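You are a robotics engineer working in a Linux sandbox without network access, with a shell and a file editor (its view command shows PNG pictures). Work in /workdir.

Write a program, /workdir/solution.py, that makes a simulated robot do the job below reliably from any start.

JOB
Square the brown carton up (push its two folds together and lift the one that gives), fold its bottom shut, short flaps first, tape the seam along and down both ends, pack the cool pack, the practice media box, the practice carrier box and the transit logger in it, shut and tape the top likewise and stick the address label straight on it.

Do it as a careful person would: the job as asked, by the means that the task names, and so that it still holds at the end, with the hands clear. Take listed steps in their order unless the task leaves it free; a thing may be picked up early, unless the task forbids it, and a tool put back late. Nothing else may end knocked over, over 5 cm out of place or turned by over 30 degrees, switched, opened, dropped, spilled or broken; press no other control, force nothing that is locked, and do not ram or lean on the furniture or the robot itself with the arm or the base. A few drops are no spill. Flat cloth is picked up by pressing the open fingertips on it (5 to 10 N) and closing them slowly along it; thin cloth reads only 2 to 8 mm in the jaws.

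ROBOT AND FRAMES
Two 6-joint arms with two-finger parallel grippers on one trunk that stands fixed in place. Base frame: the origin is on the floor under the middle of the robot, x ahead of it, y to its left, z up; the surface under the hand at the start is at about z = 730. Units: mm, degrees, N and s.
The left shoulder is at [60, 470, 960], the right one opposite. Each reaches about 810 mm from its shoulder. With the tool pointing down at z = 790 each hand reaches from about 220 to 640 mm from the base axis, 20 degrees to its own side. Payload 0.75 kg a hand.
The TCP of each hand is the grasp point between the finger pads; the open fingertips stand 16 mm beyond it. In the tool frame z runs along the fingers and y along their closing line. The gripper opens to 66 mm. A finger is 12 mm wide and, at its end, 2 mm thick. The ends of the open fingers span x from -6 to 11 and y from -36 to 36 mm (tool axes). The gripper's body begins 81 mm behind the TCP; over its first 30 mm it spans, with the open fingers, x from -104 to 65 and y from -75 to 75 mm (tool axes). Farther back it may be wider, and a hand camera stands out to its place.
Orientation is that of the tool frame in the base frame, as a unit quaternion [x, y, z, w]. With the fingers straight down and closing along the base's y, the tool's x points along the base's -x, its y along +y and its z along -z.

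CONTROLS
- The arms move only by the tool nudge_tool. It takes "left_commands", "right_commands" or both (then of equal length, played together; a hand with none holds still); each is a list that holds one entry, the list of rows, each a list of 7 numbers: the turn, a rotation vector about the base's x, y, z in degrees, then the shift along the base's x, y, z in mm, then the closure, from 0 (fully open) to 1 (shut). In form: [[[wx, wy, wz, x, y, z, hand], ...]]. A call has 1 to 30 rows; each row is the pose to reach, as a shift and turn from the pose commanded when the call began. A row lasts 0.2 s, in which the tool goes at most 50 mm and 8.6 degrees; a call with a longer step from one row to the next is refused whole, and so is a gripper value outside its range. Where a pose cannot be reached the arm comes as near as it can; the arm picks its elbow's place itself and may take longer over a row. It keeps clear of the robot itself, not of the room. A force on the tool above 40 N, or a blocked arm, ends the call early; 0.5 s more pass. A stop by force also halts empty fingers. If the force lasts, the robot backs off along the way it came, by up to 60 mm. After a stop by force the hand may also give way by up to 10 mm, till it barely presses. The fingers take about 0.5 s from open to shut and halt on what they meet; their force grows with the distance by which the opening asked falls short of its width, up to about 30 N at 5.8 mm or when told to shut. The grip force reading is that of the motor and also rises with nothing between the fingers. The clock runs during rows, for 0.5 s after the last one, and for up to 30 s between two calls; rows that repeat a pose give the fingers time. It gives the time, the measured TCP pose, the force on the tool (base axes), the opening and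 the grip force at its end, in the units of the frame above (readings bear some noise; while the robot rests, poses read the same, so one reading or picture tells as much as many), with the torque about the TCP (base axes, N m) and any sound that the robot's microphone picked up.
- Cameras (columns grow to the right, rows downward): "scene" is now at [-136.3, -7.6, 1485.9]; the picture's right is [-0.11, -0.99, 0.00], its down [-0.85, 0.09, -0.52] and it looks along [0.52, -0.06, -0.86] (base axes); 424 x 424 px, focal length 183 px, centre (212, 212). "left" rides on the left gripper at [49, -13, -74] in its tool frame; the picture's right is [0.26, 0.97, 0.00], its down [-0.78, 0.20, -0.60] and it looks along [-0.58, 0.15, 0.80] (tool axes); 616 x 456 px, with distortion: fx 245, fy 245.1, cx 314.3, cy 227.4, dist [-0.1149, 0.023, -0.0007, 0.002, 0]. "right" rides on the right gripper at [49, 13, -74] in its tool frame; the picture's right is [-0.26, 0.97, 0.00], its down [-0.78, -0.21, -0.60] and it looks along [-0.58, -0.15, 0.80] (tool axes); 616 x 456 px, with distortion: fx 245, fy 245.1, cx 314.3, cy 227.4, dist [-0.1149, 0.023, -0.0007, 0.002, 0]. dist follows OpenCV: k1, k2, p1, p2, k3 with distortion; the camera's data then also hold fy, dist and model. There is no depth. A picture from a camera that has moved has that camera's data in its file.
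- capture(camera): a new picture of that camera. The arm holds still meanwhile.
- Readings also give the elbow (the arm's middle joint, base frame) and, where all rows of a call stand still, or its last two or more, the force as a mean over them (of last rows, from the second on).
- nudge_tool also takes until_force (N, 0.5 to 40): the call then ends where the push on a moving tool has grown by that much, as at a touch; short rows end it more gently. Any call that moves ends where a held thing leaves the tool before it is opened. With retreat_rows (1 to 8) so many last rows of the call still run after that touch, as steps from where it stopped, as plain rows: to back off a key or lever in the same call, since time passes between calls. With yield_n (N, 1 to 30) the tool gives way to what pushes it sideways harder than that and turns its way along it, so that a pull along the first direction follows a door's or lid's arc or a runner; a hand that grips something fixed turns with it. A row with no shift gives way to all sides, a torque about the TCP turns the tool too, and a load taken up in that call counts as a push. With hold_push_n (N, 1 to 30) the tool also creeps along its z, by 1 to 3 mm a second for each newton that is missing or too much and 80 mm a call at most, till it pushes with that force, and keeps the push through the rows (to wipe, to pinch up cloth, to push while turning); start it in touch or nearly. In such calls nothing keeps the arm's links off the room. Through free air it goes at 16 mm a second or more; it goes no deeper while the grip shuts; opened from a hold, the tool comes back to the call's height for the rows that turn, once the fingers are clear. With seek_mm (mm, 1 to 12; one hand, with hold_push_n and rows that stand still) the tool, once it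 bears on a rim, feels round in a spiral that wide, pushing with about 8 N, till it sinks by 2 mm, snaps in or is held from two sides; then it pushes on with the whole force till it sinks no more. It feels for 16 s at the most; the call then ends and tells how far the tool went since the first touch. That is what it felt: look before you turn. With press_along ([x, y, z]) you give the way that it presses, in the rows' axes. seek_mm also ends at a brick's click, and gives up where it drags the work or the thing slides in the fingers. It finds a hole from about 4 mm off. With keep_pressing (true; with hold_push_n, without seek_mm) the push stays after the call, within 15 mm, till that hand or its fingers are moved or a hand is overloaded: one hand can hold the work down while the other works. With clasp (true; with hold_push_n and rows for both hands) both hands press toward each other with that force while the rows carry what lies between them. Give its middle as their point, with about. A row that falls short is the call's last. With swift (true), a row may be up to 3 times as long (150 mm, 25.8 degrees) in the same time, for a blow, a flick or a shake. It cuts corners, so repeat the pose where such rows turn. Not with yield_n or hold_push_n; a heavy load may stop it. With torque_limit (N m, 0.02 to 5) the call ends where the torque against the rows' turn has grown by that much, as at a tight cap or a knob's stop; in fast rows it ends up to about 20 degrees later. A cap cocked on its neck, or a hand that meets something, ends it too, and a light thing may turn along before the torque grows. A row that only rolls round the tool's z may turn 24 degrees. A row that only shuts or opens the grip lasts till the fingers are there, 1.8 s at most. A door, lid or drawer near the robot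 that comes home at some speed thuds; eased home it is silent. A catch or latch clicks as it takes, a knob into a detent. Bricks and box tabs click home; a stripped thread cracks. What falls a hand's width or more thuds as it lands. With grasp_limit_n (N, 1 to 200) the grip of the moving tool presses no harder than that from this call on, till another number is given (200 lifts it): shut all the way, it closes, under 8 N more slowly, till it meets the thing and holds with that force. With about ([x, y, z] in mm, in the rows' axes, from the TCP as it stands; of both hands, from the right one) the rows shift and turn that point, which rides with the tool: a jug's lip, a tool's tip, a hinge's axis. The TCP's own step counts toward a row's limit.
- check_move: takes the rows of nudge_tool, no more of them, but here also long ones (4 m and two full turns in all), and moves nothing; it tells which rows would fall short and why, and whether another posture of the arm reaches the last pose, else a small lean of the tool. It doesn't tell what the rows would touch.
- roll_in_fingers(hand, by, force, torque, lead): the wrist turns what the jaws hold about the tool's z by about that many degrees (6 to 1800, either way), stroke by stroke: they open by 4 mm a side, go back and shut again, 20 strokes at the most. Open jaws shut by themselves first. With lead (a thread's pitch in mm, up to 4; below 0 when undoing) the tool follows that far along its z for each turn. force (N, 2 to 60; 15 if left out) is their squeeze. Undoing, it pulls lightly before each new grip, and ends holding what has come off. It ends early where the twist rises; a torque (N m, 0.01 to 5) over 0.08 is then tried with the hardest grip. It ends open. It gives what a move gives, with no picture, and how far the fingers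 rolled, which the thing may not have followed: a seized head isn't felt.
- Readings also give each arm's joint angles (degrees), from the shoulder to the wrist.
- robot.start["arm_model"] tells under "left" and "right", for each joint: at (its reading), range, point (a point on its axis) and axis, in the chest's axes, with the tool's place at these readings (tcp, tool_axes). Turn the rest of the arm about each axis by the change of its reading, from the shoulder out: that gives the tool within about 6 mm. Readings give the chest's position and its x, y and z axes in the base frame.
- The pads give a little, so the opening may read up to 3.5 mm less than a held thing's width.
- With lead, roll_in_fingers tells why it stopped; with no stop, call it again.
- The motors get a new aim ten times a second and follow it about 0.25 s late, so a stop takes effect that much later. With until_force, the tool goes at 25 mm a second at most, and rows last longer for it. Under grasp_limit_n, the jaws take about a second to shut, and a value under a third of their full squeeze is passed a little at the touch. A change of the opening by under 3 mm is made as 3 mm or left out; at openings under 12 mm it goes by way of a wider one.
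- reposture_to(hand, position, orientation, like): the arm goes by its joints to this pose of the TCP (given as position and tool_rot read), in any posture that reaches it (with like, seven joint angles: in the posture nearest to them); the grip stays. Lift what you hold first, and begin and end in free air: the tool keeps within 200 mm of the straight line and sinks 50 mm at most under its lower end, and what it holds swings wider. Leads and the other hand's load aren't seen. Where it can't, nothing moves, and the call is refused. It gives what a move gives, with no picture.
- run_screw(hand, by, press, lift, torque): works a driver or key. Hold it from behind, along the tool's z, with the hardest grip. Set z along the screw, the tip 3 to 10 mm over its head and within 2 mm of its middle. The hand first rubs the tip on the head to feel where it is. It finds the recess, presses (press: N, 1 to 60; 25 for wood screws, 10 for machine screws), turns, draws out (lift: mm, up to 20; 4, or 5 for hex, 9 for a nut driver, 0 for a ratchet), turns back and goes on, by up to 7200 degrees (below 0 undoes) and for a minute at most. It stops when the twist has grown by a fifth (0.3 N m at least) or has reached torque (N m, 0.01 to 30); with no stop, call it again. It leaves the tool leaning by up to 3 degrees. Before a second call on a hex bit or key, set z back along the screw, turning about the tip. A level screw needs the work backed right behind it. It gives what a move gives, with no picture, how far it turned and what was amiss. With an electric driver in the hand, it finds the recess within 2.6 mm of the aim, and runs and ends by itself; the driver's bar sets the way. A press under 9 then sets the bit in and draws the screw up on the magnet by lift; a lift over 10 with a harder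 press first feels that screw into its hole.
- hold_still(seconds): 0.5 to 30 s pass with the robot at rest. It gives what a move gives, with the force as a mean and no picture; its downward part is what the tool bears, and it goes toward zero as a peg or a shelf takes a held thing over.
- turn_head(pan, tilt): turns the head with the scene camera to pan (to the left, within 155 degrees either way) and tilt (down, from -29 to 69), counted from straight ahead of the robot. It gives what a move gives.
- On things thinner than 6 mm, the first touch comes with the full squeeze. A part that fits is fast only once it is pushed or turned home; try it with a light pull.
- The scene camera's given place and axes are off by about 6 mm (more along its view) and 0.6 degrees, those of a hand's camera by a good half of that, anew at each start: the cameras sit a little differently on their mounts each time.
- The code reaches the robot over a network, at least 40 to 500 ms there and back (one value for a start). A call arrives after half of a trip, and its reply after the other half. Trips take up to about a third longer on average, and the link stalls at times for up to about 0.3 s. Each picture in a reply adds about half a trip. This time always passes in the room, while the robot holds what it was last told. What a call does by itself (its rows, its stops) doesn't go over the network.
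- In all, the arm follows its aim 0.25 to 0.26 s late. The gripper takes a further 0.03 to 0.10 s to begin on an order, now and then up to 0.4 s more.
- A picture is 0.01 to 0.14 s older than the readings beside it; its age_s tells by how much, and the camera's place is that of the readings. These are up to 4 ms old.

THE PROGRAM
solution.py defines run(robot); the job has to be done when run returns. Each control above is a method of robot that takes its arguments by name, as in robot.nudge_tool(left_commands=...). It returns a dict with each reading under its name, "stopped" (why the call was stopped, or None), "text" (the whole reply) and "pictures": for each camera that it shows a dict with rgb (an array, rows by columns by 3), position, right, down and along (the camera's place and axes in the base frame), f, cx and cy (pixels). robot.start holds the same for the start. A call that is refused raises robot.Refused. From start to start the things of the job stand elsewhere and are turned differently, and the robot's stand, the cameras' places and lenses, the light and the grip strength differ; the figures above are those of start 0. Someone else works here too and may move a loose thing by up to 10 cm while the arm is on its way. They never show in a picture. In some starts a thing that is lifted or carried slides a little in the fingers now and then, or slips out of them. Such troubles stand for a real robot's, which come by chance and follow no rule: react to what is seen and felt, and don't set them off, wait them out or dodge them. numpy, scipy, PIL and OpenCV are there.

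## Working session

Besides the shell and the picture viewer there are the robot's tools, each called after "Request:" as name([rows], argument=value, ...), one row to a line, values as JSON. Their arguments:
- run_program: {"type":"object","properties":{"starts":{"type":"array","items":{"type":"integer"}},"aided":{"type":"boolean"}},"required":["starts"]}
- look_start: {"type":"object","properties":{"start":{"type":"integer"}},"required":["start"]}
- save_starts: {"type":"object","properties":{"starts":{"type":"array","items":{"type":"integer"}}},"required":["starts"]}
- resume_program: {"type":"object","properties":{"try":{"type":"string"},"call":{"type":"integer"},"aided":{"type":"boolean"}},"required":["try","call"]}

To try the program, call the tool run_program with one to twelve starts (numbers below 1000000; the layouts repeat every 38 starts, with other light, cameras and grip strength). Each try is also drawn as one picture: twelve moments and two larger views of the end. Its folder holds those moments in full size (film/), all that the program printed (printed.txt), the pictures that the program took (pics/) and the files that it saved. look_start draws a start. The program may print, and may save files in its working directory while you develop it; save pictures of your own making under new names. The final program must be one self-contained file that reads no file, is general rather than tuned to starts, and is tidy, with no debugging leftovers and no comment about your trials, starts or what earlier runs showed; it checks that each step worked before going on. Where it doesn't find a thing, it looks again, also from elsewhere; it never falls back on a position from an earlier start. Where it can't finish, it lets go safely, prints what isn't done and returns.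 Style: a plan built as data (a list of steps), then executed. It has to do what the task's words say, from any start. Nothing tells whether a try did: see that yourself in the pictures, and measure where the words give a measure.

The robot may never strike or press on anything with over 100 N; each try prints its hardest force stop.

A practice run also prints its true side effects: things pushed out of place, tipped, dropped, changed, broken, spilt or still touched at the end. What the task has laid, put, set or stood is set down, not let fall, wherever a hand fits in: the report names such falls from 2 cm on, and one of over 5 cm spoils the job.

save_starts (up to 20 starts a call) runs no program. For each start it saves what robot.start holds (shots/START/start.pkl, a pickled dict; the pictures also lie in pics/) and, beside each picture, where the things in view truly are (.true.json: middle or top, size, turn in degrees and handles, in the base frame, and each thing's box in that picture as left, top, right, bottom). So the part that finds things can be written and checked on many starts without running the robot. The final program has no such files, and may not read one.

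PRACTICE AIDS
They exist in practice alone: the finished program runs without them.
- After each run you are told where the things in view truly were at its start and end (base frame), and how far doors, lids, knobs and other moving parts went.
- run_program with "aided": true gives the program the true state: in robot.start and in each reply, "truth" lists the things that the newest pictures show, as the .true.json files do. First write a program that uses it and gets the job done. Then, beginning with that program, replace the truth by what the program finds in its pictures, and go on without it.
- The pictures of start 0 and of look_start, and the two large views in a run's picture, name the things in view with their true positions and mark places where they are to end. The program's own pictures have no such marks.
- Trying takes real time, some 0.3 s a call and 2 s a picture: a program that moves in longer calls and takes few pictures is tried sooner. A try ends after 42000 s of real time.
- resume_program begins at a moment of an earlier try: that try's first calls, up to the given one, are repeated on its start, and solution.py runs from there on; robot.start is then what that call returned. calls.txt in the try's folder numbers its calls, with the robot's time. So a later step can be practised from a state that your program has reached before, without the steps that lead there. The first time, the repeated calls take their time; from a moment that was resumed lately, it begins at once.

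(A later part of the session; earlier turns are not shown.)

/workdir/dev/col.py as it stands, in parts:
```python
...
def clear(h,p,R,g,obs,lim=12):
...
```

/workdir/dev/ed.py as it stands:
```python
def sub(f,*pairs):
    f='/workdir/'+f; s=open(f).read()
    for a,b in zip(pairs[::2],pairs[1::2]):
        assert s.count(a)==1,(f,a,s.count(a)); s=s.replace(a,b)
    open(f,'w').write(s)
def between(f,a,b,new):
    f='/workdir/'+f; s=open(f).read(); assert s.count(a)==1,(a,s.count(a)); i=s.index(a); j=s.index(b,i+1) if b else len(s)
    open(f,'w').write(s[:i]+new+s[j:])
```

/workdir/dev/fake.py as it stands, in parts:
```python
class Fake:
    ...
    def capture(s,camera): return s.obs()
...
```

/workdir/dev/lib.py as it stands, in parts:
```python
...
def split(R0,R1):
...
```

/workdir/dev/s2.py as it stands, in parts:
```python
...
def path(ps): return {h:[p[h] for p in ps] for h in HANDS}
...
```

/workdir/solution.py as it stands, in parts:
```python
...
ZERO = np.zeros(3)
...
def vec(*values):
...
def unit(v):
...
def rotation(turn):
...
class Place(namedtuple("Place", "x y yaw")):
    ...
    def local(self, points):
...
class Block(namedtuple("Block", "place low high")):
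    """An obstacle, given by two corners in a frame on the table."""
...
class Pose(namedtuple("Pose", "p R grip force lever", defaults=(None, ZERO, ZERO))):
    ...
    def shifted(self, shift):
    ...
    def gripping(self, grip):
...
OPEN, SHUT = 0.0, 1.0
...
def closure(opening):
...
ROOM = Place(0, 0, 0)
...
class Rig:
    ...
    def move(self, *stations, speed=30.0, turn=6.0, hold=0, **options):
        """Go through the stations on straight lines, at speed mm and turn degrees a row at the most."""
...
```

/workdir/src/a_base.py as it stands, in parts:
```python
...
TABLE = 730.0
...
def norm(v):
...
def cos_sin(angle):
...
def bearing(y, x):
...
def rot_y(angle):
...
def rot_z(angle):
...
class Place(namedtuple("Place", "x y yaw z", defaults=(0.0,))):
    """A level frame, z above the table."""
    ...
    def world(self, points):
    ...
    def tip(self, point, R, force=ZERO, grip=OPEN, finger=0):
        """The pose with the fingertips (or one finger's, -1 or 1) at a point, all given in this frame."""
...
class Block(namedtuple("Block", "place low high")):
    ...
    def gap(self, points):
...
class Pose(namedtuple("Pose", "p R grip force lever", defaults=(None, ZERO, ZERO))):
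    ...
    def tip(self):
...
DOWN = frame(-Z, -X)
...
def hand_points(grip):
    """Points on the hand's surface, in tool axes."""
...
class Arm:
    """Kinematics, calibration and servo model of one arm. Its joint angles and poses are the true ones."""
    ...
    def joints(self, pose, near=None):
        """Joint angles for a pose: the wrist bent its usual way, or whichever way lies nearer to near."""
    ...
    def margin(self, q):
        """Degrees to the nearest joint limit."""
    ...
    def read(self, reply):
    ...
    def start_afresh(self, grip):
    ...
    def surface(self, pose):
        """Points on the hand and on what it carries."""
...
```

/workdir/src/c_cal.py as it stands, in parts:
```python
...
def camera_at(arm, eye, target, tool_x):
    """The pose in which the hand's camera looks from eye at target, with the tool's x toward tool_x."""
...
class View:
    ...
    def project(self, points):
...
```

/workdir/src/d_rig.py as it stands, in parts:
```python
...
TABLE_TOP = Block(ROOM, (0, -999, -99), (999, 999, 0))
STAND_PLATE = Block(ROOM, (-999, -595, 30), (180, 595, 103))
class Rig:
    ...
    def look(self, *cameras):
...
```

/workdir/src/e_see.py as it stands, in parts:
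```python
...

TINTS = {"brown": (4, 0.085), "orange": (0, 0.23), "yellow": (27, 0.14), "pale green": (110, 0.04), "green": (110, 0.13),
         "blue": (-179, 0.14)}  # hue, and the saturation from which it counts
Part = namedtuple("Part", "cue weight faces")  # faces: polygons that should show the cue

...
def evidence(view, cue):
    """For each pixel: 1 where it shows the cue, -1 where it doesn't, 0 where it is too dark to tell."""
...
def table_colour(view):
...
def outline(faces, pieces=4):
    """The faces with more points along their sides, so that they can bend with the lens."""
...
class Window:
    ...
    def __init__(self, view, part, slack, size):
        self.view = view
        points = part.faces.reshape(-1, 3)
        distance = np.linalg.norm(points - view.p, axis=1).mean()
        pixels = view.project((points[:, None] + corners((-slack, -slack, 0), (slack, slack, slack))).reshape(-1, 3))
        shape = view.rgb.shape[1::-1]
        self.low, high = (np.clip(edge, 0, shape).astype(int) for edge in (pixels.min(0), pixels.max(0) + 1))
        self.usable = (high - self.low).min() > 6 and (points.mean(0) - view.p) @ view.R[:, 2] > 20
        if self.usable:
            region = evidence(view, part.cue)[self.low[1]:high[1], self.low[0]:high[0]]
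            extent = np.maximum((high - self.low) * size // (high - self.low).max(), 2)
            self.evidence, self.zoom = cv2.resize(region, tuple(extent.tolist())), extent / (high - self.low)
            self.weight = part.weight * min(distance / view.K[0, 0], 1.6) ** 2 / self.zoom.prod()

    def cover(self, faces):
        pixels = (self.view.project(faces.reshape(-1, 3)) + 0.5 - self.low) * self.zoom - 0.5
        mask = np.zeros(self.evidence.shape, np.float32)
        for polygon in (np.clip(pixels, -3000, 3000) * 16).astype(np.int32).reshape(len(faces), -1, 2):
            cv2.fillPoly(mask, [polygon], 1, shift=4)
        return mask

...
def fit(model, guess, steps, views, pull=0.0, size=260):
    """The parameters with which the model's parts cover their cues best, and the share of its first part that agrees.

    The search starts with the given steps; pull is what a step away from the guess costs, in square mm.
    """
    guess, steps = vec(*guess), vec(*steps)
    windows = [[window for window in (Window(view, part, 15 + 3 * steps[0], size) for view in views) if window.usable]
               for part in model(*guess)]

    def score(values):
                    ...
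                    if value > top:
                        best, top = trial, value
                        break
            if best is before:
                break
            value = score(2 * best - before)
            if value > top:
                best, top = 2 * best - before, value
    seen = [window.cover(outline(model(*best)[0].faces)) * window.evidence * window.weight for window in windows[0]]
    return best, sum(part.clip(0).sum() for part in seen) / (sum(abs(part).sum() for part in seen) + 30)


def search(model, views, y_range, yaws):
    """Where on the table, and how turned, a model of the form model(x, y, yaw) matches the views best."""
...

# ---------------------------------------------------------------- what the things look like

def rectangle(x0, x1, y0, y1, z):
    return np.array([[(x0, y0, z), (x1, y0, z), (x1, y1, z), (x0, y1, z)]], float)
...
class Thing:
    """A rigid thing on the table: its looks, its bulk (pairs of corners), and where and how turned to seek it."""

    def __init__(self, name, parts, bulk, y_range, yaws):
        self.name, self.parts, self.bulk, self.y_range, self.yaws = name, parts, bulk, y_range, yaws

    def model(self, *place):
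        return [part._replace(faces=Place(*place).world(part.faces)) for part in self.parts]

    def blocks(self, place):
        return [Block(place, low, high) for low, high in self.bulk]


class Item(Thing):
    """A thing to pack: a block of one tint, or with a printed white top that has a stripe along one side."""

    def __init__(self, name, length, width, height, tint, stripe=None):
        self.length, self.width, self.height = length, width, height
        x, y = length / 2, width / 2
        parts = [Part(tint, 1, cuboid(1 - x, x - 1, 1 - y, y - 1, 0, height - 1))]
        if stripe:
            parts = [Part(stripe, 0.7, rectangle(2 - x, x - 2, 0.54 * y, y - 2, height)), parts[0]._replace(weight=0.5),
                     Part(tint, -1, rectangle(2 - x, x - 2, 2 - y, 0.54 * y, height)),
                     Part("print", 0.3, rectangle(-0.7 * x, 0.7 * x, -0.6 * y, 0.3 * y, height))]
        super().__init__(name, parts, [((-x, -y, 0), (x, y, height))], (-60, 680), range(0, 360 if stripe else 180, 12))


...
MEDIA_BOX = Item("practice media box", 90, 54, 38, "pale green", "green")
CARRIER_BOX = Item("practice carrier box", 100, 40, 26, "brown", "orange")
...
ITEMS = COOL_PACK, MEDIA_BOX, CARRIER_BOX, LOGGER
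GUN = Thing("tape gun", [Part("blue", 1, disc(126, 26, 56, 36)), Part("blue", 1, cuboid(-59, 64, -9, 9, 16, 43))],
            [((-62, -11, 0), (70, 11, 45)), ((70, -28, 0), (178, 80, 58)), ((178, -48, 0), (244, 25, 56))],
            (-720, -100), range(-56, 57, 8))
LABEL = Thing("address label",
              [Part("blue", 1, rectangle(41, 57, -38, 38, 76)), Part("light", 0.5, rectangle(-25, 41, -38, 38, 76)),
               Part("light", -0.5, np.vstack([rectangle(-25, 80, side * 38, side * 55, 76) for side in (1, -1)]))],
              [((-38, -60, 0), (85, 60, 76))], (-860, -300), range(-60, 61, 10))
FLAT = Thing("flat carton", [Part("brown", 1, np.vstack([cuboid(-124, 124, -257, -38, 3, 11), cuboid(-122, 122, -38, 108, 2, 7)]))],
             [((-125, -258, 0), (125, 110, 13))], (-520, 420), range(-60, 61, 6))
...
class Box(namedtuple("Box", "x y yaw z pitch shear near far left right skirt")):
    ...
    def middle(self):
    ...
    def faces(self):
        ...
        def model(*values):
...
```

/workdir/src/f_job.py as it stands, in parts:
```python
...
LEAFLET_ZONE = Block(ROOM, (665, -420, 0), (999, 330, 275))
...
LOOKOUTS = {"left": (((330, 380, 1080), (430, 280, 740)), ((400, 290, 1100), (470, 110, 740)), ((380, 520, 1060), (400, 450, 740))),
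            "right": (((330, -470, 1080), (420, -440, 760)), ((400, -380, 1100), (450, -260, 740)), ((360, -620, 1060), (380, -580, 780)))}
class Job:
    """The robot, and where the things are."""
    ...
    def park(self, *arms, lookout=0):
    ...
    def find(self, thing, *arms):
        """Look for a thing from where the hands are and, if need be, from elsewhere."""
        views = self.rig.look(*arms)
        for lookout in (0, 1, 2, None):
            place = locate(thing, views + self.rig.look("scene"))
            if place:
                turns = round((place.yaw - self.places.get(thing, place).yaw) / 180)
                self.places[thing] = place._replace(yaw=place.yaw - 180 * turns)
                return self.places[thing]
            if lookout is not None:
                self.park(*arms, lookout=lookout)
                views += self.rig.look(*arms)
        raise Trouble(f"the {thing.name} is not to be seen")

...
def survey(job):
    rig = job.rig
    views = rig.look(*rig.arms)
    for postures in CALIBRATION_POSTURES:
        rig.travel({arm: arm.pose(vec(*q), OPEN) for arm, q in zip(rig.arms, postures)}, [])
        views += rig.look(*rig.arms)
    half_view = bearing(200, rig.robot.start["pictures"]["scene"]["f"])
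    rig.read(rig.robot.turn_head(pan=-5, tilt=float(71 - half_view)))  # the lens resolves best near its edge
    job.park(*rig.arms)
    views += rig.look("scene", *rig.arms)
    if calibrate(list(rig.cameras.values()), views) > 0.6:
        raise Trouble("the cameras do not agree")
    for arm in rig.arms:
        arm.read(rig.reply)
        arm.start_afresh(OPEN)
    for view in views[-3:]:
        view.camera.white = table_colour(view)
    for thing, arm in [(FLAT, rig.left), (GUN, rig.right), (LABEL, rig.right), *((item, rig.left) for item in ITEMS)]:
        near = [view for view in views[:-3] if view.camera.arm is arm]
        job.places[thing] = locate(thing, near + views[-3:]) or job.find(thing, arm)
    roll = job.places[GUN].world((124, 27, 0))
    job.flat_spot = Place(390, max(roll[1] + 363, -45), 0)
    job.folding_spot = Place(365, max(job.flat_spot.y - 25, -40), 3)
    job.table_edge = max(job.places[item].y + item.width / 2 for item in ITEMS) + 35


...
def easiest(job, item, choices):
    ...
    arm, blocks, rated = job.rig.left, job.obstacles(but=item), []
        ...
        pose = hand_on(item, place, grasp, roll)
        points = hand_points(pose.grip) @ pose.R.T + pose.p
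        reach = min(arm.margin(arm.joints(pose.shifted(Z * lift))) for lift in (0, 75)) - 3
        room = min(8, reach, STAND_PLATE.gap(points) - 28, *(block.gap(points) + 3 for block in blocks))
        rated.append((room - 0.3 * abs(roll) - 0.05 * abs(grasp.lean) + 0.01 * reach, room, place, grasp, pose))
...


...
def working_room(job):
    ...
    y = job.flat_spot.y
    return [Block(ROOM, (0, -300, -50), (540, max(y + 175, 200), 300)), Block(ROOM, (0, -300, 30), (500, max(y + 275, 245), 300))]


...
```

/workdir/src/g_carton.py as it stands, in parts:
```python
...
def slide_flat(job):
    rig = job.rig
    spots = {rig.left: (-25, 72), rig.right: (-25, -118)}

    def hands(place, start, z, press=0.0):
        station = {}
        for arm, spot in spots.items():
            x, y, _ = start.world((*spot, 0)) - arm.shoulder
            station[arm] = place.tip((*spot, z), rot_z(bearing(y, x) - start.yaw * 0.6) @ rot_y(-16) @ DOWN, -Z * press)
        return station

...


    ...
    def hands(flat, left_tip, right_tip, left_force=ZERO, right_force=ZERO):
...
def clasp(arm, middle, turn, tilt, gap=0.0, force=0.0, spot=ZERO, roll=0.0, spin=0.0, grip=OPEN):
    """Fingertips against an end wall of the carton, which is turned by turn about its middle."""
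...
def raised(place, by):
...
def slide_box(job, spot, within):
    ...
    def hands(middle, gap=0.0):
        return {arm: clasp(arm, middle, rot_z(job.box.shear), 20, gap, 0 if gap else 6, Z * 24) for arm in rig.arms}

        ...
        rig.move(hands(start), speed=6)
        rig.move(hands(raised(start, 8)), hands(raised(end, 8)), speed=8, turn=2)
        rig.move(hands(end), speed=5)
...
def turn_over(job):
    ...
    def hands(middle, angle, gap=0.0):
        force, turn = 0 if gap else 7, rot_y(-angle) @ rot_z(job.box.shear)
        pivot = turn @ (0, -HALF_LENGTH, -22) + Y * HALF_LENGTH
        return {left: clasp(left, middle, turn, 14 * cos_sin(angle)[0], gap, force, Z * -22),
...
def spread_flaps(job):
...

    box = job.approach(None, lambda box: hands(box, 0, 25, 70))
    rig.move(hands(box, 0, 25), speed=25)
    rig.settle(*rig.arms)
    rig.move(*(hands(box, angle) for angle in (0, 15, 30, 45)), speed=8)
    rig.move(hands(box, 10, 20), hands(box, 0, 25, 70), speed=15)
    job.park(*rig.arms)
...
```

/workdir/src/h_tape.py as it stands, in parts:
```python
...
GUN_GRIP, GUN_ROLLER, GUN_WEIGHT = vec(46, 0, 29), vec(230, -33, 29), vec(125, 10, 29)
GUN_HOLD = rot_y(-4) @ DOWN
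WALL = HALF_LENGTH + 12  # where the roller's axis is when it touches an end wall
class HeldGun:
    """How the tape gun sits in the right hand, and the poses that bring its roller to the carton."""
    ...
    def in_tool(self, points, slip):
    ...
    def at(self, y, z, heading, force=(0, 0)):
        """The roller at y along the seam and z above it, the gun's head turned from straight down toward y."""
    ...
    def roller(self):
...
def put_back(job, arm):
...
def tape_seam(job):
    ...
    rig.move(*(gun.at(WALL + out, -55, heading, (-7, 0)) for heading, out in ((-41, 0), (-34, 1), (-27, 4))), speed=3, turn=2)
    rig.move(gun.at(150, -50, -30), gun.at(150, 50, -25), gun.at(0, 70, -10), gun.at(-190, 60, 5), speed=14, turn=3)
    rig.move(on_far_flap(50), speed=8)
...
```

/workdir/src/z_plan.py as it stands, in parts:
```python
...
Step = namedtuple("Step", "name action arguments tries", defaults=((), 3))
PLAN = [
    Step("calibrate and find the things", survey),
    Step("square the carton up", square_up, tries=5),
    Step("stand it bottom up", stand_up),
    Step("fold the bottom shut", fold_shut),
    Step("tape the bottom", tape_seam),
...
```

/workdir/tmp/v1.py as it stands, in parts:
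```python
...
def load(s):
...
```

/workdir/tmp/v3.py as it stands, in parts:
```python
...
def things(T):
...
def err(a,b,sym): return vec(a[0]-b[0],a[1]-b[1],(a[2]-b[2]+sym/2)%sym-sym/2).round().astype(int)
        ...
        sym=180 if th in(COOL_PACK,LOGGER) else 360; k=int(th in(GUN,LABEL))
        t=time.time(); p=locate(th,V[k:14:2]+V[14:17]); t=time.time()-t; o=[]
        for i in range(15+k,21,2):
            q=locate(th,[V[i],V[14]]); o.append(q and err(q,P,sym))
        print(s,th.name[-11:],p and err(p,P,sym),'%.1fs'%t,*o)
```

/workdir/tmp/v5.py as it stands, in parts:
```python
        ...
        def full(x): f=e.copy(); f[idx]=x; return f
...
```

```bash
cd /workdir && cat > tmp/v6.py <<'E'
exec(open('tmp/v3.py').read().split("if __name__=='__main__':\n  for")[0])
for s in (0,5,7,14):
    V,T=load(s)
    for v in V[14:17]: v.camera.white=table_colour(v)
    for th,P in things(T):
        if th not in (CARRIER_BOX,LABEL): continue
        k=int(th in(GUN,LABEL))
        for vs in (V[k:14:2]+V[14:17],[V[14],V[15+k]],[V[14],V[19+k]]):
            q=search(th.model,vs,th.y_range,th.yaws); print(s,th.name[-8:],len(vs),err(q,P,360),[int(10*fit(th.model,P[:3],(3,3,3),[v])[1]) for v in vs],end='; ')
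        print()
E
python3 tmp/v6.py
```

```text
0 rier box 10 [ 315 -441  125] [6, 0, 0, 0, 0, 0, 3, 0, 6, 0]; 0 rier box 2 [-9 -1  5] [0, 6]; 0 rier box 2 [-9 -1  5] [0, 8]; 
0 ss label 10 [333 179 -28] [6, 6, 0, 0, 0, 0, 0, 0, 0, 8]; 0 ss label 2 [ 9 -1  2] [0, 8]; 0 ss label 2 [ 9 -1  2] [0, 8]; 
5 rier box 10 [ 178 -456 -167] [7, 0, 0, 0, 2, 0, 6, 0, 7, 0]; 5 rier box 2 [-2  0  1] [0, 7]; 5 rier box 2 [-2  0  1] [0, 7]; 
5 ss label 10 [336 175 -19] [8, 9, 0, 0, 0, 0, 8, 3, 0, 9]; 5 ss label 2 [-4 -1  1] [3, 9]; 5 ss label 2 [ 0 -1  1] [3, 9]; 
7 rier box 10 [ 0 -1  5] [5, 4, 1, 1, 5, 0, 0, 0, 1, 0]; 7 rier box 2 [  -4   11 -175] [0, 1]; 7 rier box 2 [44 -9 -7] [0, 5]; 
7 ss label 10 [294 201   1] [1, 0, 0, 0, 0, 0, 0, 0, 0, 8]; 7 ss label 2 [ 2 -3  1] [0, 8]; 7 ss label 2 [-2 -3  1] [0, 8]; 
14 rier box 10 [  8 -17  -5] [5, 4, 4, 0, 7, 3, 2, 0, 4, 0]; 14 rier box 2 [ -4  -9 175] [0, 4]; 14 rier box 2 [ 4 -5 -5] [0, 7]; 
14 ss label 10 [250 237 -36] [0, 2, 0, 0, 0, 8, 0, 0, 0, 8]; 14 ss label 2 [-2 -3 -6] [0, 8]; 14 ss label 2 [-2 -7  4] [0, 8]; 
```

```bash
cd /workdir && python3 - <<'E'
import sys; sys.path.insert(0,'dev')
from ed import *
f='src/e_see.py'
sub(f,'''Part = namedtuple("Part", "cue weight faces")  # faces: polygons that should show the cue''',
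'''Part = namedtuple("Part", "cue weight faces holes", defaults=(0,))  # all faces show the cue, but for so many last ones''',
'''        self.view = view
        points''','''        self.view = view
        self.signs = [1] * (len(part.faces) - part.holes) + [-1] * part.holes
        points''',
'''        for polygon in (np.clip(pixels, -3000, 3000) * 16).astype(np.int32).reshape(len(faces), -1, 2):
            cv2.fillPoly(mask, [polygon], 1, shift=4)''','''        for polygon, sign in zip((np.clip(pixels, -3000, 3000) * 16).astype(np.int32).reshape(len(faces), -1, 2), self.signs):
            cv2.fillPoly(mask, [polygon], sign, shift=4)''',
"and the share of its first part that agrees.","and the share of the worst one that agrees.")
between(f,'    seen = [window.cover','\n\n# ---------------------------------------------------------------- what the things','''    shares = []
    for part, group in zip(model(*best), windows):
        for sign in (1, -1)[:1 + bool(part.holes)]:
            votes = [sign * window.weight * window.evidence[window.cover(outline(part.faces)) == sign] for window in group]
            shares.append(sum(vote.clip(0).sum() for vote in votes) / (sum(abs(vote).sum() for vote in votes) + 40))
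    return best, min(shares)


def search(thing, views):
    """The few places on the table where a thing's outline, seen from above, matches the views best."""
    cell = 4.0
    xs, ys = np.arange(140, 700, cell), np.arange(*thing.y_range, cell)
    grid = np.stack(np.meshgrid(xs, ys), -1).reshape(-1, 2)
    scores = np.zeros((len(thing.yaws), len(grid)))
    for part in thing.parts:
        points = np.column_stack([grid, np.full(len(grid), TABLE + part.faces[..., 2].max())])
        plan = sum(cv2.remap(evidence(view, part.cue), view.project(points).reshape(len(ys), -1, 2).astype(np.float32),
                             None, cv2.INTER_LINEAR).clip(0) for view in views)
        half = int(np.linalg.norm(part.faces[..., :2], axis=2).max() / cell) + 1.5
        for score, yaw in zip(scores, thing.yaws):
            stamp = np.zeros((int(8 * half),) * 2, np.float32)
            for left, face in zip(range(len(part.faces), 0, -1), part.faces @ rot_z(yaw).T):
                cv2.fillPoly(stamp, [((face[:, :2] / cell + half) * 4).astype(np.int32)], 1 if left > part.holes else -1)
            stamp = cv2.resize(stamp, None, fx=0.25, fy=0.25, interpolation=cv2.INTER_AREA)
            score += part.weight * cv2.filter2D(plan, -1, stamp, borderType=cv2.BORDER_CONSTANT).ravel()
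    enough = 0.6 * scores.max()
    for _ in range(4):
        turn, spot = np.unravel_index(scores.argmax(), scores.shape)
        if scores[turn, spot] >= enough:
            yield (*grid[spot], thing.yaws[turn])
        alike = cos_sin(np.subtract(thing.yaws, thing.yaws[turn]))[0] > 0
        scores[np.ix_(alike, np.linalg.norm(grid - grid[spot], axis=1) < 60)] = -np.inf


def locate(thing, views):
    """The place of a thing that lies on the table, or None."""
    fits = [fit(thing.model, guess, (5, 5, 5), views, size=170) for guess in search(thing, views)]
    values, agreement = max(fits, key=lambda entry: entry[1])
    return Place(*values) if agreement > 0.45 else None
''')
sub(f,'''parts[0]._replace(weight=0.5),
                     Part(tint, -1, rectangle(2 - x, x - 2, 2 - y, 0.54 * y, height)),''','''
                     Part(tint, 0.5, np.vstack([parts[0].faces, rectangle(2 - x, x - 2, 2 - y, 0.54 * y, height)]), 1),''',
'''[Part("blue", 1, rectangle(41, 57, -38, 38, 76)), Part("light", 0.5, rectangle(-25, 41, -38, 38, 76)),
               Part("light", -0.5, np.vstack([rectangle(-25, 80, side * 38, side * 55, 76) for side in (1, -1)]))],''',
'''[Part("blue", 1, rectangle(41, 57, -38, 38, 76)),
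               Part("light", 0.5, np.vstack([rectangle(-25, 41, -38, 38, 76), rectangle(-25, 82, 38, 58, 76),
                                             rectangle(-25, 82, -58, -38, 76), rectangle(60, 82, -38, 38, 76)]), 3)],''',
'height)), \n','height)),\n')
sub('src/f_job.py','''        near = [view for view in views[:-3] if view.camera.arm is arm]
        job.places[thing] = locate(thing, near + views[-3:]) or job.find(thing, arm)''','''        job.places[thing] = locate(thing, views[-3:]) or job.find(thing, arm)''',
'''        views = self.rig.look(*arms)
        for lookout in (0, 1, 2, None):
            place = locate(thing, views + self.rig.look("scene"))''','''        for lookout in (None, 1, 2, 0):
            if lookout is not None:
                self.park(*arms, lookout=lookout)
            place = locate(thing, self.rig.look("scene", *arms))''','''            if lookout is not None:
                self.park(*arms, lookout=lookout)
                views += self.rig.look(*arms)
''','')
sub('tmp/v3.py','V[k:14:2]+V[14:17]','V[14:17]',"if __name__","""fit0=fit; A=[]
def fit(*a,**k): r=fit0(*a,**k); A.append(int(r[1]*100)); return r
if __name__""","t=time.time(); p","A.clear(); t=time.time(); p","o=[]","o=[A[:]]","q=locate(th,[V[i],V[14]]); o.append(q and err(q,P,sym))","A.clear(); q=locate(th,[V[i],V[14]]); o+=[q and err(q,P,sym),A[:]]")
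E
python3 tmp/v3.py | tr -s ' ' | sed 's/, /,/g'
```

```text
0 cool pack [-1 4 -1] 0.5s [-1 4 0] [0 6 2] [3 4 1]
0 e media box [-1 2 1] 0.5s [-1 2 0] [-1 2 0] None
0 carrier box [-3 2 0] 0.7s [-12 -1 0] [-8 0 2] [-2 2 1]
0 nsit logger [-1 5 1] 0.2s [-1 4 0] [-4 2 5] [-2 4 0]
0 tape gun [9 3 0] 0.6s [10 3 0] [10 2 1] [9 2 0]
0 dress label [9 3 0] 0.5s [9 2 0] [9 3 0] [9 3 1]
0 flat carton [1 4 0] 0.5s [1 4 1] [1 3 1] [2 3 0]
5 cool pack [-1 1 1] 0.2s [-1 0 0] [ 1 2 -1] [0 1 0]
5 e media box [-1 0 -1] 0.8s [-2 0 0] [0 1 1] None
5 carrier box [ 0 -1 0] 1.0s [-1 -1 0] [ 0 -1 0] [-2 0 -1]
5 nsit logger [-2 -1 -1] 0.2s [-2 -1 0] [-2 -2 -1] [-2 -1 0]
5 tape gun [-1 -2 1] 0.4s [ 0 -2 0] [ 0 -3 1] [ 2 -3 0]
5 dress label [-2 0 2] 0.5s [-2 -1 0] [-4 8 -2] [-2 0 1]
5 flat carton [-3 0 1] 0.8s [-3 1 1] [-3 3 2] [-4 0 0]
7 cool pack [ 3 -2 -1] 0.4s [3 0 1] [ 3 1 -1] [ 3 -3 -2]
7 e media box [ 3 -2 -1] 1.4s None [ 4 -2 -1] None
7 carrier box None 0.7s None None [ 2 -2 0]
7 nsit logger [ 3 -2 1] 0.2s [ 2 -2 0] [ 3 -1 -2] [4 0 2]
7 tape gun [ 3 -1 1] 0.4s [ 4 -1 0] [ 2 -2 0] [ 3 -1 0]
7 dress label None 0.3s [0 0 0] [1 1 1] [0 1 0]
7 flat carton [ 3 -2 -1] 0.5s [ 4 -5 -1] [4 0 0] [ 5 3 -2]
14 cool pack [ 6 -3 -1] 0.3s [ 5 -4 -1] [ 4 -4 -1] [ 7 -3 -2]
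14 e media box [ 8 -4 0] 0.5s [ 7 -5 0] [ 6 -4 0] None
14 carrier box [ 6 -5 -1] 0.5s None None [ 4 -6 -1]
14 nsit logger [ 5 -4 -1] 0.3s [ 5 -4 0] [ 7 -2 0] [ 2 -4 -2]
14 tape gun [ 4 -3 0] 0.3s [ 4 -1 -1] [ 3 -3 0] [ 1 -3 -2]
14 dress label [-2 -2 0] 0.2s [-3 -2 -1] [-67 144 59] [-3 -3 -1]
14 flat carton [ 1 -6 0] 0.4s [ 4 -8 0] [ 4 -7 0] [ 6 -7 -1]Traceback (most recent call last):
  File "<stdin>", line 74, in <module>
  File "/workdir/dev/ed.py", line 4, in sub
    assert s.count(a)==1,(f,a,s.count(a)); s=s.replace(a,b)
           ^^^^^^^^^^^^^
AssertionError: ('/workdir/tmp/v3.py', 'if __name__', 2)
```

```bash
cd /workdir && cat > tmp/v6.py <<'E'
exec(open('tmp/v3.py').read().split("if __name__=='__main__':\n  for")[0])
exec(open('src/e_see.py').read().replace('return best, min(shares)','return best, (np.array(shares)*10).astype(int)'))
for s in (0,5,7,14):
    V,T=load(s)
    for v in V[14:17]: v.camera.white=table_colour(v)
    for th,P in things(T):
        if th not in (CARRIER_BOX,LABEL,MEDIA_BOX): continue
        k=int(th in(GUN,LABEL))
        print(s,th.name[-9:],*[fit(th.model,P[:3],(5,5,5),[V[i] for i in vs],size=170)[1] for vs in ([14],[15+k],[14,15+k],[14,15,16],[17 if th is MEDIA_BOX else 19+k])])
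E
python3 tmp/v6.py
```

```text
0 media box [0 2 8 3] [5 8 9 5] [4 6 9 6] [4 6 9 6] [7 8 9 4]
0 rrier box [0 7 8 5] [6 8 9 7] [5 8 9 7] [5 8 9 7] [6 8 9 5]
0 ess label [0 9 7] [8 9 9] [7 9 9] [7 9 9] [8 9 9]
5 media box [0 7 9 6] [6 8 9 6] [5 8 9 6] [5 8 9 6] [7 8 9 4]
5 rrier box [0 7 7 1] [6 9 9 6] [5 9 9 6] [5 9 9 6] [7 9 9 5]
5 ess label [2 8 7] [9 9 9] [9 9 9] [9 9 9] [9 9 9]
7 media box [0 2 8 4] [4 8 9 5] [4 7 9 6] [4 7 9 6] [7 8 9 4]
7 rrier box [0 4 7 2] [0 9 9 7] [0 9 9 7] [0 9 9 7] [5 8 9 5]
7 ess label [0 8 7] [7 9 9] [7 9 9] [7 9 9] [8 9 9]
14 media box [1 5 8 5] [6 9 9 6] [5 9 9 6] [5 9 9 6] [7 9 9 5]
14 rrier box [0 6 7 4] [4 9 9 7] [3 9 9 7] [3 9 9 7] [7 9 9 5]
14 ess label [0 8 8] [8 9 9] [8 9 9] [8 9 9] [8 9 9]
```

```bash
cd /workdir && python3 - <<'E'
import sys; sys.path.insert(0,'dev')
from ed import *
sub('src/e_see.py','"orange": (0, 0.23)','"orange": (0, 0.2)','agreement > 0.45','agreement > thing.likeness',
'''how turned to seek it."""
''','''how turned to seek it."""

    likeness = 0.62
''','''stripe along one side."""
''','''stripe along one side."""

    likeness = 0.36
''','Part("blue", 1, rectangle(41, 57','Part("blue", 2, rectangle(41, 57')
sub('src/f_job.py','locate(thing, views[-3:])','locate(thing, [view for view in views[-3:] if view.camera.arm in (arm, None)])')
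E
cat > dev/dry.py <<'E'
import glob,sys,inspect,json,collections
for f in sorted(glob.glob('/workdir/src/[a-z]_*.py')): exec(compile(open(f).read(),f,'exec'))
np.set_printoptions(precision=1,suppress=True,linewidth=200)
def layout(s):
    T={}
    for f in sorted(glob.glob(f'/workdir/shots/{s}/pics/*.true.json')):
        for t in json.load(open(f))['things']: T.setdefault(t['name'],t)
    P=lambda n,d=0:Place(*T[n]['centre'][:2],T[n]['yaw']+d); g=T.get('blue tape gun',dict(handles=[[395,-366]],yaw=5)); t=T['brown carton inside']
    out={i:P(i.name) for i in ITEMS}; out[GUN]=Place(*g['handles'][0][:2],g['yaw']); out[LABEL]=P('address label',90)
    out[FLAT]=Place(*Place(*t['top'][:2],t['yaw']+90).world((45,0,0))[:2],t['yaw']+90); return out
class Dry(Rig):
    def __init__(s):
        s.left,s.right=s.arms=Arm('left'),Arm('right'); s.heard='rip '*30+'snap'
        for a in s.arms:
            a.q=a.joints(camera_at(a,*np.array(LOOKOUTS[a.name][0]),Y*a.side)); a.now=a.pose(a.q,0); a.start_afresh(0); a.aim=a.q; a.gap=66
    def play(s,track,**k):
        st=[f for f in inspect.stack(0)[1:] if '/src/' in f.filename and f.filename[13]>'e' and f.function not in('travel','approach','park','<lambda>')][0]; line=f'{st.function}:{st.lineno}'
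        CLOCK[0]+=len(track)*.2+.9
        for row in track:
            pts={a:a.surface(a.pose(a.q,a.now.grip)) for a in s.arms}
            for a,(aim,(q,pose)) in row.items():
                def note(k,v,lim):
                    if v<lim: e=W[line,a.name[0],k]; e[START]=min(e.get(START,999),round(v))
                note('margin',min(a.margin(q),a.margin(aim)),3); note('step',-abs(q-a.q).max(),-16); note('q5',q[4],10)
                a.q=q; a.now=a.pose(q,pose.grip); P=pts[a]=a.surface(a.now); n=len(hand_points(0)); body=P[60:n]
                note('plate',STAND_PLATE.gap(P[:n]),24); note('table',TABLE_TOP.gap(body),10); note('leaflet',LEAFLET_ZONE.gap(P),0)
                for t,p in JOB.places.items():
                    if t is not FLAT: note(t.name.split()[-2],min(b.gap(P) for b in t.blocks(p)),3)
                if JOB.box and st.function not in('stand_up','turn_over','slide_box','square_up','fold_short_flaps','fold_long_flaps') or JOB.box and 'travel' in [f.function for f in inspect.stack(0)[1:3]]:
                    F=JOB.box.faces(); g=np.linspace(0,1,14)[:,None,None]; E=np.concatenate([(F[:,0]*(1-g)+F[:,1]*g)*(1-h)+(F[:,3]*(1-g)+F[:,2]*g)*h for h in np.linspace(0,1,7)]).reshape(-1,3)
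                    from scipy.spatial import cKDTree
                    note('box',cKDTree(JOB.box.middle.world(E)).query(P if 'travel' in [f.function for f in inspect.stack(0)[1:3]] else body)[0].min(),7)
            note('hands',np.linalg.norm(pts[s.left][::3,None]-pts[s.right][:n:3],axis=2).min(),28)
cmd=Arm.command
Arm.command=lambda s,q,pose:(cmd(s,q,pose)[0],(q,pose))
Job.find=lambda s,t,*a:s.places[t]
def see(s,**k):
    if inspect.stack(0)[1].function=='spread_flaps': s.box=s.box._replace(near=-15,far=-15)
    return s.box
Job.see_box=see
HeldGun.measure=check_hold=lambda *a:None
Rig=lambda robot:Dry()
W=collections.defaultdict(dict)
try: exec(open('/workdir/dev/dry_more.py').read())
except FileNotFoundError: pass
for START in eval(sys.argv[1]):
    JOB=job=Job(None); job.places=layout(START); CLOCK=[0]; choose_spots(job)
    try:
        for step in eval('PLAN['+(sys.argv[2] if len(sys.argv)>2 else '1:')+']'): step.action(job,*step.arguments)
    except Trouble as t: print(START,step.name,t)
    print(START,round(CLOCK[0]),end='; ')
print()
for k,v in W.items(): print(*k,' '.join('%d:%d'%e for e in sorted(v.items(),key=lambda e:e[1])[:4]),'n%d'%len(v))
E
python3 - <<'E'
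import sys; sys.path.insert(0,'/workdir/dev')
from ed import *
sub('src/f_job.py','''    roll = job.places[GUN].world((124, 27, 0))
''','''    choose_spots(job)


def choose_spots(job):
    roll = job.places[GUN].world((124, 27, 0))
''')
E
time python3 dev/dry.py "[3,8]"
```

```text
3 square the carton up neither fold gave
3 54; 8 square the carton up neither fold gave
8 82; 
pick:138 l cool 3:-8 n1
pick:138 l carrier 8:-10 n1
pick:138 l transit 8:-6 n1
slide_flat:31 l plate 8:23 n1
slide_flat:35 l plate 8:0 n1
slide_flat:35 r plate 8:16 n1
slide_flat:36 l plate 8:-10 n1
slide_flat:36 r plate 8:11 n1
slide_flat:37 l plate 8:-10 n1
slide_flat:37 r plate 8:11 n1
real	0m4.627s
user	0m4.737s
sys	0m0.084s
```

```bash
cd /workdir && python3 - <<'E'
import sys; sys.path.insert(0,'/workdir/dev')
from ed import *
sub('dev/dry.py',"compile(open(f).read(),","compile(open(f).read().replace('lifted)[1] < 13','lifted)[1] < -13'),","if t is not FLAT:","if t is not FLAT and not (pose.grip==1 and st.function in('pick','take_gun') and not len(a.carried)):")
sub('src/g_carton.py','''    spots = {rig.left: (-25, 72), rig.right: (-25, -118)}
''','','''        for arm, spot in spots.items():
            x, y, _ = start.world((*spot, 0)) - arm.shoulder
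            station[arm] = place.tip((*spot, z), rot_z(bearing(y, x) - start.yaw * 0.6) @ rot_y(-16) @ DOWN, -Z * press)
''','''        for arm, along in zip(rig.arms, (75, -120)):
            spot = (np.clip(0.5 * (390 - start.world((0, along, 0))[0]), -35, 50), along, z)
            x, y, _ = max((end.world(spot) - arm.shoulder for end in (start, job.flat_spot)), key=norm)
            R = rot_z(bearing(y, x) - start.yaw / 2) @ rot_y(-np.clip((np.hypot(x, y) - 535) / 3.5, 6, 28)) @ DOWN
            station[arm] = place.tip(spot, R, -Z * press)
''')
E
time python3 dev/dry.py "range(20)" > tmp/o1.txt; cut -c1-400 tmp/o1.txt
```

```text
0 694; 1 708; 2 727; 3 683; 4 730; 5 713; 6 697; 7 719; 8 721; 9 723; 10 702; 11 694; 12 694; 13 721; 14 705; 15 730; 16 688; 17 731; 18 668; 19 675; 
slide_flat:32 r hands 19:25 0:27 5:27 6:27 n12
spread_flaps:214 l box 0:7 1:7 2:7 3:7 n20
spread_flaps:214 r box 0:7 1:7 2:7 3:7 n20
spread_flaps:216 r hands 2:19 3:19 4:19 6:19 n20
pick:144 l step 19:-48 14:-22 0:-17 n3
set_down:159 l box 0:4 1:4 2:4 3:4 n20
set_down:162 l box 0:4 1:4 2:4 3:4 n20
slide_box:157 l table 0:9 1:9 2:9 3:9 n20
slide_box:157 r table 0:9 1:9 2:9 3:9 n20
slide_box:159 l table 0:9 1:9 2:9 3:9 n20
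slide_box:159 r table 0:9 1:9 2:9 3:9 n20
slide_box:160 r tape 1:-28 13:-28 3:-27 6:-27 n19
slide_box:161 r tape 3:-28 6:-28 15:-28 19:-28 n19
slide_box:161 l table 0:9 1:9 2:9 3:9 n20
slide_box:161 r table 0:9 1:9 2:9 3:9 n20
slide_box:162 l table 0:9 1:9 2:9 3:9 n20
slide_box:162 r table 0:9 1:9 2:9 3:9 n20
slide_box:162 r tape 3:-27 6:-27 8:-27 13:-27 n19
tape_seam:118 r plate 0:4 1:4 2:4 3:4 n20
tape_seam:118 r margin 0:2 1:2 2:2 3:2 n20
tape_seam:119 r plate 0:6 1:6 2:6 3:6 n20
turn_over:182 r tape 1:-1 5:-1 6:-1 7:-1 n13
turn_over:184 r tape 1:-1 5:-1 6:-1 7:-1 n13
turn_over:188 l cool 1:1 6:2 n2
pick:132 l media 1:1 2:1 5:1 12:1 n5
pick:134 l media 1:1 2:1 5:1 12:1 n5
slide_box:157 r tape 13:-21 1:-16 19:-13 14:1 n4
slide_box:159 r tape 13:-16 19:-8 1:-5 n3
pick:134 l transit 2:2 15:3 n2
stand_up:134 l media 6:-7 7:-4 15:-4 17:-1 n4
stand_up:136 l media 6:-4 15:-4 7:-3 17:2 n4
pick:130 l leaflet 9:-25 n1
pick:132 l leaflet 9:-15 n1
pick:134 l leaflet 9:-15 n1
pick:138 l leaflet 9:-15 n1
pick:144 l leaflet 9:-15 n1
move_aside:184 l leaflet 9:-9 n1
slide_box:162 r address 18:-5 11:-3 n2
stand_up:136 l carrier 12:3 15:3 n2
stand_up:140 r tape 13:3 n1
pick:132 l q5 19:4 14:9 n2
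pick:134 l q5 19:4 14:7 n2
pick:138 l q5 19:6 14:7 n2
pick:144 l q5 19:4 14:7 n2
slide_flat:36 r hands 19:25 n1
slide_flat:37 r hands 19:25 n1
slide_flat:38 r hands 19:25 n1
slide_flat:39 r hands 19:25 n1
pick:132 l step 19:-23 n1
pick:134 l step 19:-27 n1
real	3m15.976s
user	3m15.549s
sys	0m0.576s
```

```bash
cd /workdir && python3 - <<'E'
import sys; sys.path.insert(0,'/workdir/dev')
from ed import *
sub('src/g_carton.py','(75, -120)','(78, -130)',
'''        return {arm: clasp(arm, middle, rot_z(job.box.shear), 20, gap, 0 if gap else 6, Z * 24) for arm in rig.arms}''',
'''        return {arm: clasp(arm, middle, rot_z(job.box.shear), tilt, gap, 0 if gap else 6, Z * 33, spin=180)
                for arm, tilt in zip(rig.arms, (16, 26))}''',
'hands(raised(start, 8)), hands(raised(end, 8))','hands(raised(start, 3)), hands(raised(end, 3))',
'(0, -HALF_LENGTH, -22)','(0, -HALF_LENGTH, -19)','Z * -22','Z * -19',
'lambda box: hands(box, 0, 25, 70)','lambda box: hands(box, 0, 16, 70)','rig.move(hands(box, 0, 25), speed=25)','rig.move(hands(box, 0, 16), speed=25)','hands(box, 10, 20), hands(box, 0, 25, 70)','hands(box, 5, 10), hands(box, 0, 12, 70)')
sub('src/h_tape.py','gun.at(150, -50, -30), gun.at(150, 50, -25)','gun.at(WALL + 14, -50, -38), gun.at(WALL + 14, 45, -38)')
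sub('src/f_job.py','''        reach = min(arm.margin(arm.joints(pose.shifted(Z * lift))) for lift in (0, 75)) - 3
''','''        reach = min(min(arm.margin(q), q[4] - 14) for q in (arm.joints(pose), arm.joints(pose.shifted(Z * 75)))) - 3
''','''    return [Block(ROOM, (0, -300, -50), (540, max(y + 175, 200), 300)), Block(ROOM, (0, -300, 30), (500, max(y + 275, 245), 300))]''',
'''    return [Block(ROOM, (0, -300, -50), (540, max(y + 175, 200), 300)), Block(ROOM, (0, -300, 28), (500, y + 310, 300)),
            Block(ROOM, (305, -300, 16), (420, job.folding_spot.y + 275, 300))]''')
E
cat >> src/z_plan.py <<'E'


def let_go(job):
    """Put down what the hands hold and take them clear of the work."""
    rig = job.rig
    for arm in rig.arms:
        if arm in job.held and arm.gap < 8:
            thing, job.places[thing], _ = job.held.pop(arm)
            arm.carried, arm.load = np.zeros((0, 3)), (0.0, ZERO)
    grips = {arm: SHUT if arm in job.held else min(arm.goal.grip, closure(arm.gap + 12)) for arm in rig.arms}
    rig.move({arm: arm.now.gripping(grips[arm]) for arm in rig.arms}, speed=8)
    rig.move({arm: arm.goal.shifted(Z * 8 - arm.goal.R[:, 2] * 25) for arm in rig.arms}, speed=8)
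    rig.move({arm: arm.goal.shifted(Z * np.clip(1000 - arm.goal.p[2], 0, 90) + Y * 25 * arm.side) for arm in rig.arms}, speed=15)
    for arm in list(job.held):
        put_back(job, arm)
    job.park(*rig.arms)


def perform(job, step):
    for _ in range(step.tries):
        try:
            step.action(job, *step.arguments)
            return True
        except (Trouble, job.rig.robot.Refused) as trouble:
            print(f"{step.name}: {trouble}")
        try:
            let_go(job)
        except (Trouble, job.rig.robot.Refused) as trouble:
            print(f"letting go: {trouble}")
    return False


def run(robot):
    job = Job(robot)
    for index, step in enumerate(PLAN):
        if not perform(job, step):
            print("Not done:", "; ".join(step.name for step in PLAN[index:]))
            return
    print("Done.")
E
cat > dev/addon.py <<'E'


# ======== DEV ADD-ON
import pickle,time,sys,base64,zlib
np.set_printoptions(precision=1,suppress=True,linewidth=220,legacy='1.21')
def I(v): return '['+' '.join('%d'%round(x) for x in np.ravel(v))+']'
def log(*a):
    with open('log.txt','a') as f: print(*a,file=f)
def caller():
    f=sys._getframe(2)
    while f.f_code.co_name in('travel','approach','park','<lambda>','wrapped','move','settle','find','see_box','<dictcomp>','<listcomp>'): f=f.f_back
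    return f.f_code.co_name,f.f_lineno
def true_box(T):
    th=[180-t['now'] if 'back' in n else t['now'] for n,t in T.items() if n.endswith('wall')]; th=th[0] if th else 90
    c,s=cos_sin(th); M={'front':vec(0,75*c,-75*s-1.75),'back':vec(0,-75*c,75*s+1.75),'left':vec(0,110+1.75*s,1.75*c),'right':vec(0,-110-1.75*s,-1.75*c)}; A=[];B=[]
    for n,t in T.items():
        w=n.split()
        if n=='brown carton': A.append(M['front']); B.append(t['centre'])
        elif w[-1]=='wall': A.append(M[w[2]]); B.append(t['centre'])
        elif w[-1]=='flap': A.append(M[w[2]]+X*(1 if w[3]=='top' else -1)*(50.75 if w[2] in('front','back') else 47)); B.append(t['pivot'])
    if len(A)<3: return '?'
    A=np.array(A);B=SPY.mine(np.array(B,float)); R=Rotation.align_vectors(B-B.mean(0),A-A.mean(0))[0].as_matrix(); O=B.mean(0)-R@A.mean(0)-Z*TABLE
    fl=' '.join(''.join(w[0] for w in n.split()[2:4])+'%d'%t['now'] for n,t in sorted(T.items(),key=lambda a:a[0].split()[::-1]) if 'flap' in n and abs(t['now'])>2.5)
    yaw=bearing(-R[0,1],R[1,1]); u=rot_z(-yaw)@R[:,0]
    return f"T{I((*O[:2],yaw,O[2]))} p{bearing(-u[2],u[0]):.0f} r{R[2,1]*57.3:.0f} s{th-90:.0f} {fl}"
def true_place(thing,T,raw=False):
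    n={GUN:'blue tape gun',FLAT:'brown carton'}.get(thing,thing.name); t=T.get(n)
    if not t: return None
    p=vec(*(t['handles'][0] if thing is GUN else t['centre'])); yaw=t['yaw']+90*(thing in(LABEL,FLAT))
    return p if raw else vec(*SPY.mine(p)[:2],yaw+SPY.yaw,p[2]-TABLE,t['tilt'])
class Spy:
    def __init__(s,robot): s.r=robot; s.start=robot.start; s.Refused=robot.Refused; s.n=0; s.T={}; s.all={}; s.yaw=0; s.shift=ZERO; s.clock=0
    def mine(s,p): return p@rot_z(s.yaw).T+s.shift
    def __getattr__(s,name):
        def call(**k):
            s.n+=1; o=getattr(s.r,name)(**k)
            if name=='capture': s.T.update({t['name']:t for t in o.get('truth',[])}); s.all.update(s.T)
            else: s.T={}; s.clock=o.get('clock',0)
            if o.get('stopped'): log('  STOP',s.n,o['stopped'][:130])
            for l in o['text'].splitlines():
                if 'short' in l: log('  SHORT',s.n,l[:10],l[50:170])
            return o
        return call
def note(rig,kind):
    fn,line=caller(); job=JOB; F=job.box.rim if job.box and not job.box.pitch and fn not in('pick','take_gun') else job.places.get(FLAT,ROOM) if fn in('buckle','slide_flat','square_up') else ROOM
    heard=rig.heard[HEARD[0]:] if len(rig.heard)>=HEARD[0] else rig.heard; HEARD[0]=len(rig.heard); n=SPY.n; extra=''
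    if fn in WATCH and kind=='m':
        SPY.capture(camera='scene'); extra=true_box(SPY.T)
        for a,h in job.held.items():
            t=true_place(h[0],SPY.T); extra+=' held'+I(t) if t is not None else ''
    if GUNS and job.held.get(rig.right,[0])[0] is GUN and job.box: extra='roller'+I(GUNS[-1].roller())+' '+extra
    log(n,'%.0f'%SPY.clock,kind,f'{fn}:{line}',*[a.name[0]+I(F.local(a.now.tip))+'e'+I((a.now.tip-a.goal.tip)@F.R)+('g%.0f'%a.gap if a.gap<64 else '') for a in rig.arms],heard.strip(),extra)
def wrap(cls,name,after):
    f=getattr(cls,name)
    def wrapped(s,*a,**k):
        r=f(s,*a,**k); after(s,r,*a); return r
    setattr(cls,name,wrapped)
HEARD=[0]; GUNS=[]; JOB=SPY=None
wrap(Rig,'move',lambda s,r,*a:note(s,'m')); wrap(Rig,'travel',lambda s,r,*a:note(s,'t')); wrap(Rig,'settle',lambda s,r,*a:note(s,'s'))
wrap(Job,'find',lambda s,r,t,*a:log('  find',t.name,I(r[:3]),*['T'+I(p) for p in [true_place(t,SPY.T)] if p is not None]))
wrap(Box,'fitted',lambda s,r,*a:log('  box',I(r[0][:4]),'s%.0f'%r[0].shear,I(r[0][6:10]),'%.2f'%r[1],true_box(SPY.T)))
wrap(HeldGun,'__init__',lambda s,r,*a:GUNS.append(s))
def gun_truth(s,r,*a):
    t=SPY.T.get('blue tape gun'); out=''
    if t:
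        o,c=(GUN_HOLD@s.arm.now.R.T@(SPY.mine(vec(*p))-s.arm.now.p) for p in (t['handles'][0],t['centre'])); w=np.degrees(np.cross(unit((93,17.5,0)),unit(c-o))); out='T'+I((*(o+rotation(w)@vec(46,0,0)),*w[1:]))
    log('  gun',s.slip,I(GUN_HOLD@s.in_tool(GUN_ROLLER,s.slip)-GUN_ROLLER+GUN_GRIP),out)
wrap(HeldGun,'measure',gun_truth)
def keep(rig,views,*a):
    with open('views.pkl','ab') as f:
        for k,v in enumerate(views): pickle.dump((SPY.n-len(views)+1+k,v.camera.name,v.camera.white,v.p,v.R,v.K,v.dist,v.camera.arm and tuple(v.camera.arm.now),dict(SPY.T),SPY.yaw,SPY.shift,JOB.box and tuple(JOB.box),caller()),f)
wrap(Rig,'look',keep)
THINGS={t.name:t for t in (*ITEMS,GUN,LABEL,FLAT)}
def flat(o):
    if isinstance(o,Thing): return ('thing',o.name)
    if isinstance(o,Arm): return ('arm',o.name)
    if isinstance(o,dict): return ('dict',[(flat(k),flat(v)) for k,v in o.items()])
    if isinstance(o,(tuple,list,set)): return (type(o).__name__,[flat(x) for x in o])
    return ('raw',o)
def grow(o):
    k,v=o
    if k=='raw': return v
    if k=='thing': return THINGS[v]
    if k=='arm': return getattr(JOB.rig,v)
    if k=='dict': return {grow(a):grow(b) for a,b in v}
    v=[grow(x) for x in v]; return {'tuple':tuple,'list':list,'set':set}[k](v) if k in('tuple','list','set') else globals()[k](*v)
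def holders(): return [JOB,*JOB.rig.arms,*JOB.rig.cameras.values()]
def run(robot):
    global JOB,SPY
    SPY=Spy(robot); JOB=job=Job(SPY); t0=time.time(); first=0
    if STATE:
        name,SPY.n,SPY.yaw,SPY.shift,state=pickle.loads(zlib.decompress(base64.b64decode(STATE))); first=[s.name for s in PLAN].index(FIRST or name)
        for h,d in zip(holders(),state): vars(h).update(grow(d))
    for i,step in list(enumerate(PLAN+[Step('end',None)]))[first:]:
        if i>first:
            job.rig.read(SPY.hold_still(seconds=.5))
            pickle.dump((step.name,SPY.n,SPY.yaw,SPY.shift,[flat({k:v for k,v in vars(h).items() if k!='rig'}) for h in holders()]),open(f'ck{i}.pkl','wb'))
        log('==',i,step.name,'call',SPY.n,'clock %.0f'%SPY.clock,time.strftime('%T'))
        if i>LAST or not step.action: break
        def action(*a):
            try: return step.action(*a)
            except Trouble as t: log('!!',t); raise
        if not perform(job,step._replace(action=action,tries=min(step.tries,TRIES))): print('GAVE UP at',i); break
        if i==0 and SPY.all:
            P=[(true_place(t,SPY.all,1),p) for t,p in job.places.items()]; A=np.array([a[:2] for a,p in P if a is not None]); B=np.array([p[:2] for a,p in P if a is not None]); a,b=A-A.mean(0),B-B.mean(0)
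            SPY.yaw=bearing((a[:,0]*b[:,1]-a[:,1]*b[:,0]).sum(),(a*b).sum()); SPY.shift=vec(*B.mean(0),0)-rot_z(SPY.yaw)@vec(*A.mean(0),0)
            log('frame',SPY.yaw,SPY.shift,*[t.name[-11:]+I(p[:3])+I(p[:2]-true_place(t,SPY.all)[:2]) for t,p in job.places.items() if true_place(t,SPY.all) is not None])
E
cat > src/mk.py <<'E'
"""mk.py final | mk.py dev [LAST=n] [TRIES=n] [WATCH=a,b] [CK=runs/NNN_startS/ckI.pkl] [FIRST=name] [EXTRA=file]"""
import sys,glob,base64,zlib,pickle
s=''.join(open(f).read() for f in sorted(glob.glob('/workdir/src/[a-z]_*.py')))
if sys.argv[1]=='dev':
    o=dict(a.split('=') for a in sys.argv[2:]); st=None
    if 'CK' in o: raw=open(o['CK'],'rb').read(); st=base64.b64encode(zlib.compress(raw)); print('resume',pickle.loads(raw)[:2])
    s+=open('/workdir/dev/addon.py').read()+f"LAST={o.get('LAST',99)}; TRIES={o.get('TRIES',9)}; WATCH={o.get('WATCH','').split(',')}; FIRST={o.get('FIRST')!r}; STATE={st!r}\n"
    if 'EXTRA' in o: s+=open(o['EXTRA']).read()
compile(s,'s','exec'); open('/workdir/solution.py','w').write(s)
E
python3 dev/dry.py "[1,6,13,14]"; python3 src/mk.py dev LAST=3 TRIES=2 WATCH=buckle,square_up,stand_up,fold_short_flaps,fold_long_flaps; python3 -c "import solution"
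```

```text
1 729; 6 square the carton up there is no room to work in
6 145; 13 738; 14 720; 
turn_over:183 r tape 1:2 13:2 n2
turn_over:185 r tape 1:2 13:2 n2
spread_flaps:215 l box 1:7 13:7 14:7 n3
spread_flaps:215 r box 1:7 13:7 14:7 n3
pick:132 l media 1:1 13:1 n2
pick:134 l media 1:1 13:1 n2
set_down:159 l box 1:4 13:4 14:4 n3
set_down:162 l box 1:4 13:4 14:4 n3
slide_box:162 r tape 1:2 13:2 n2
slide_box:163 r tape 1:2 13:2 n2
tape_seam:118 r plate 1:4 13:4 14:4 n3
tape_seam:118 r margin 1:2 13:2 14:2 n3
tape_seam:119 r plate 1:6 13:6 14:6 n3
stand_up:140 r tape 13:3 n1
```

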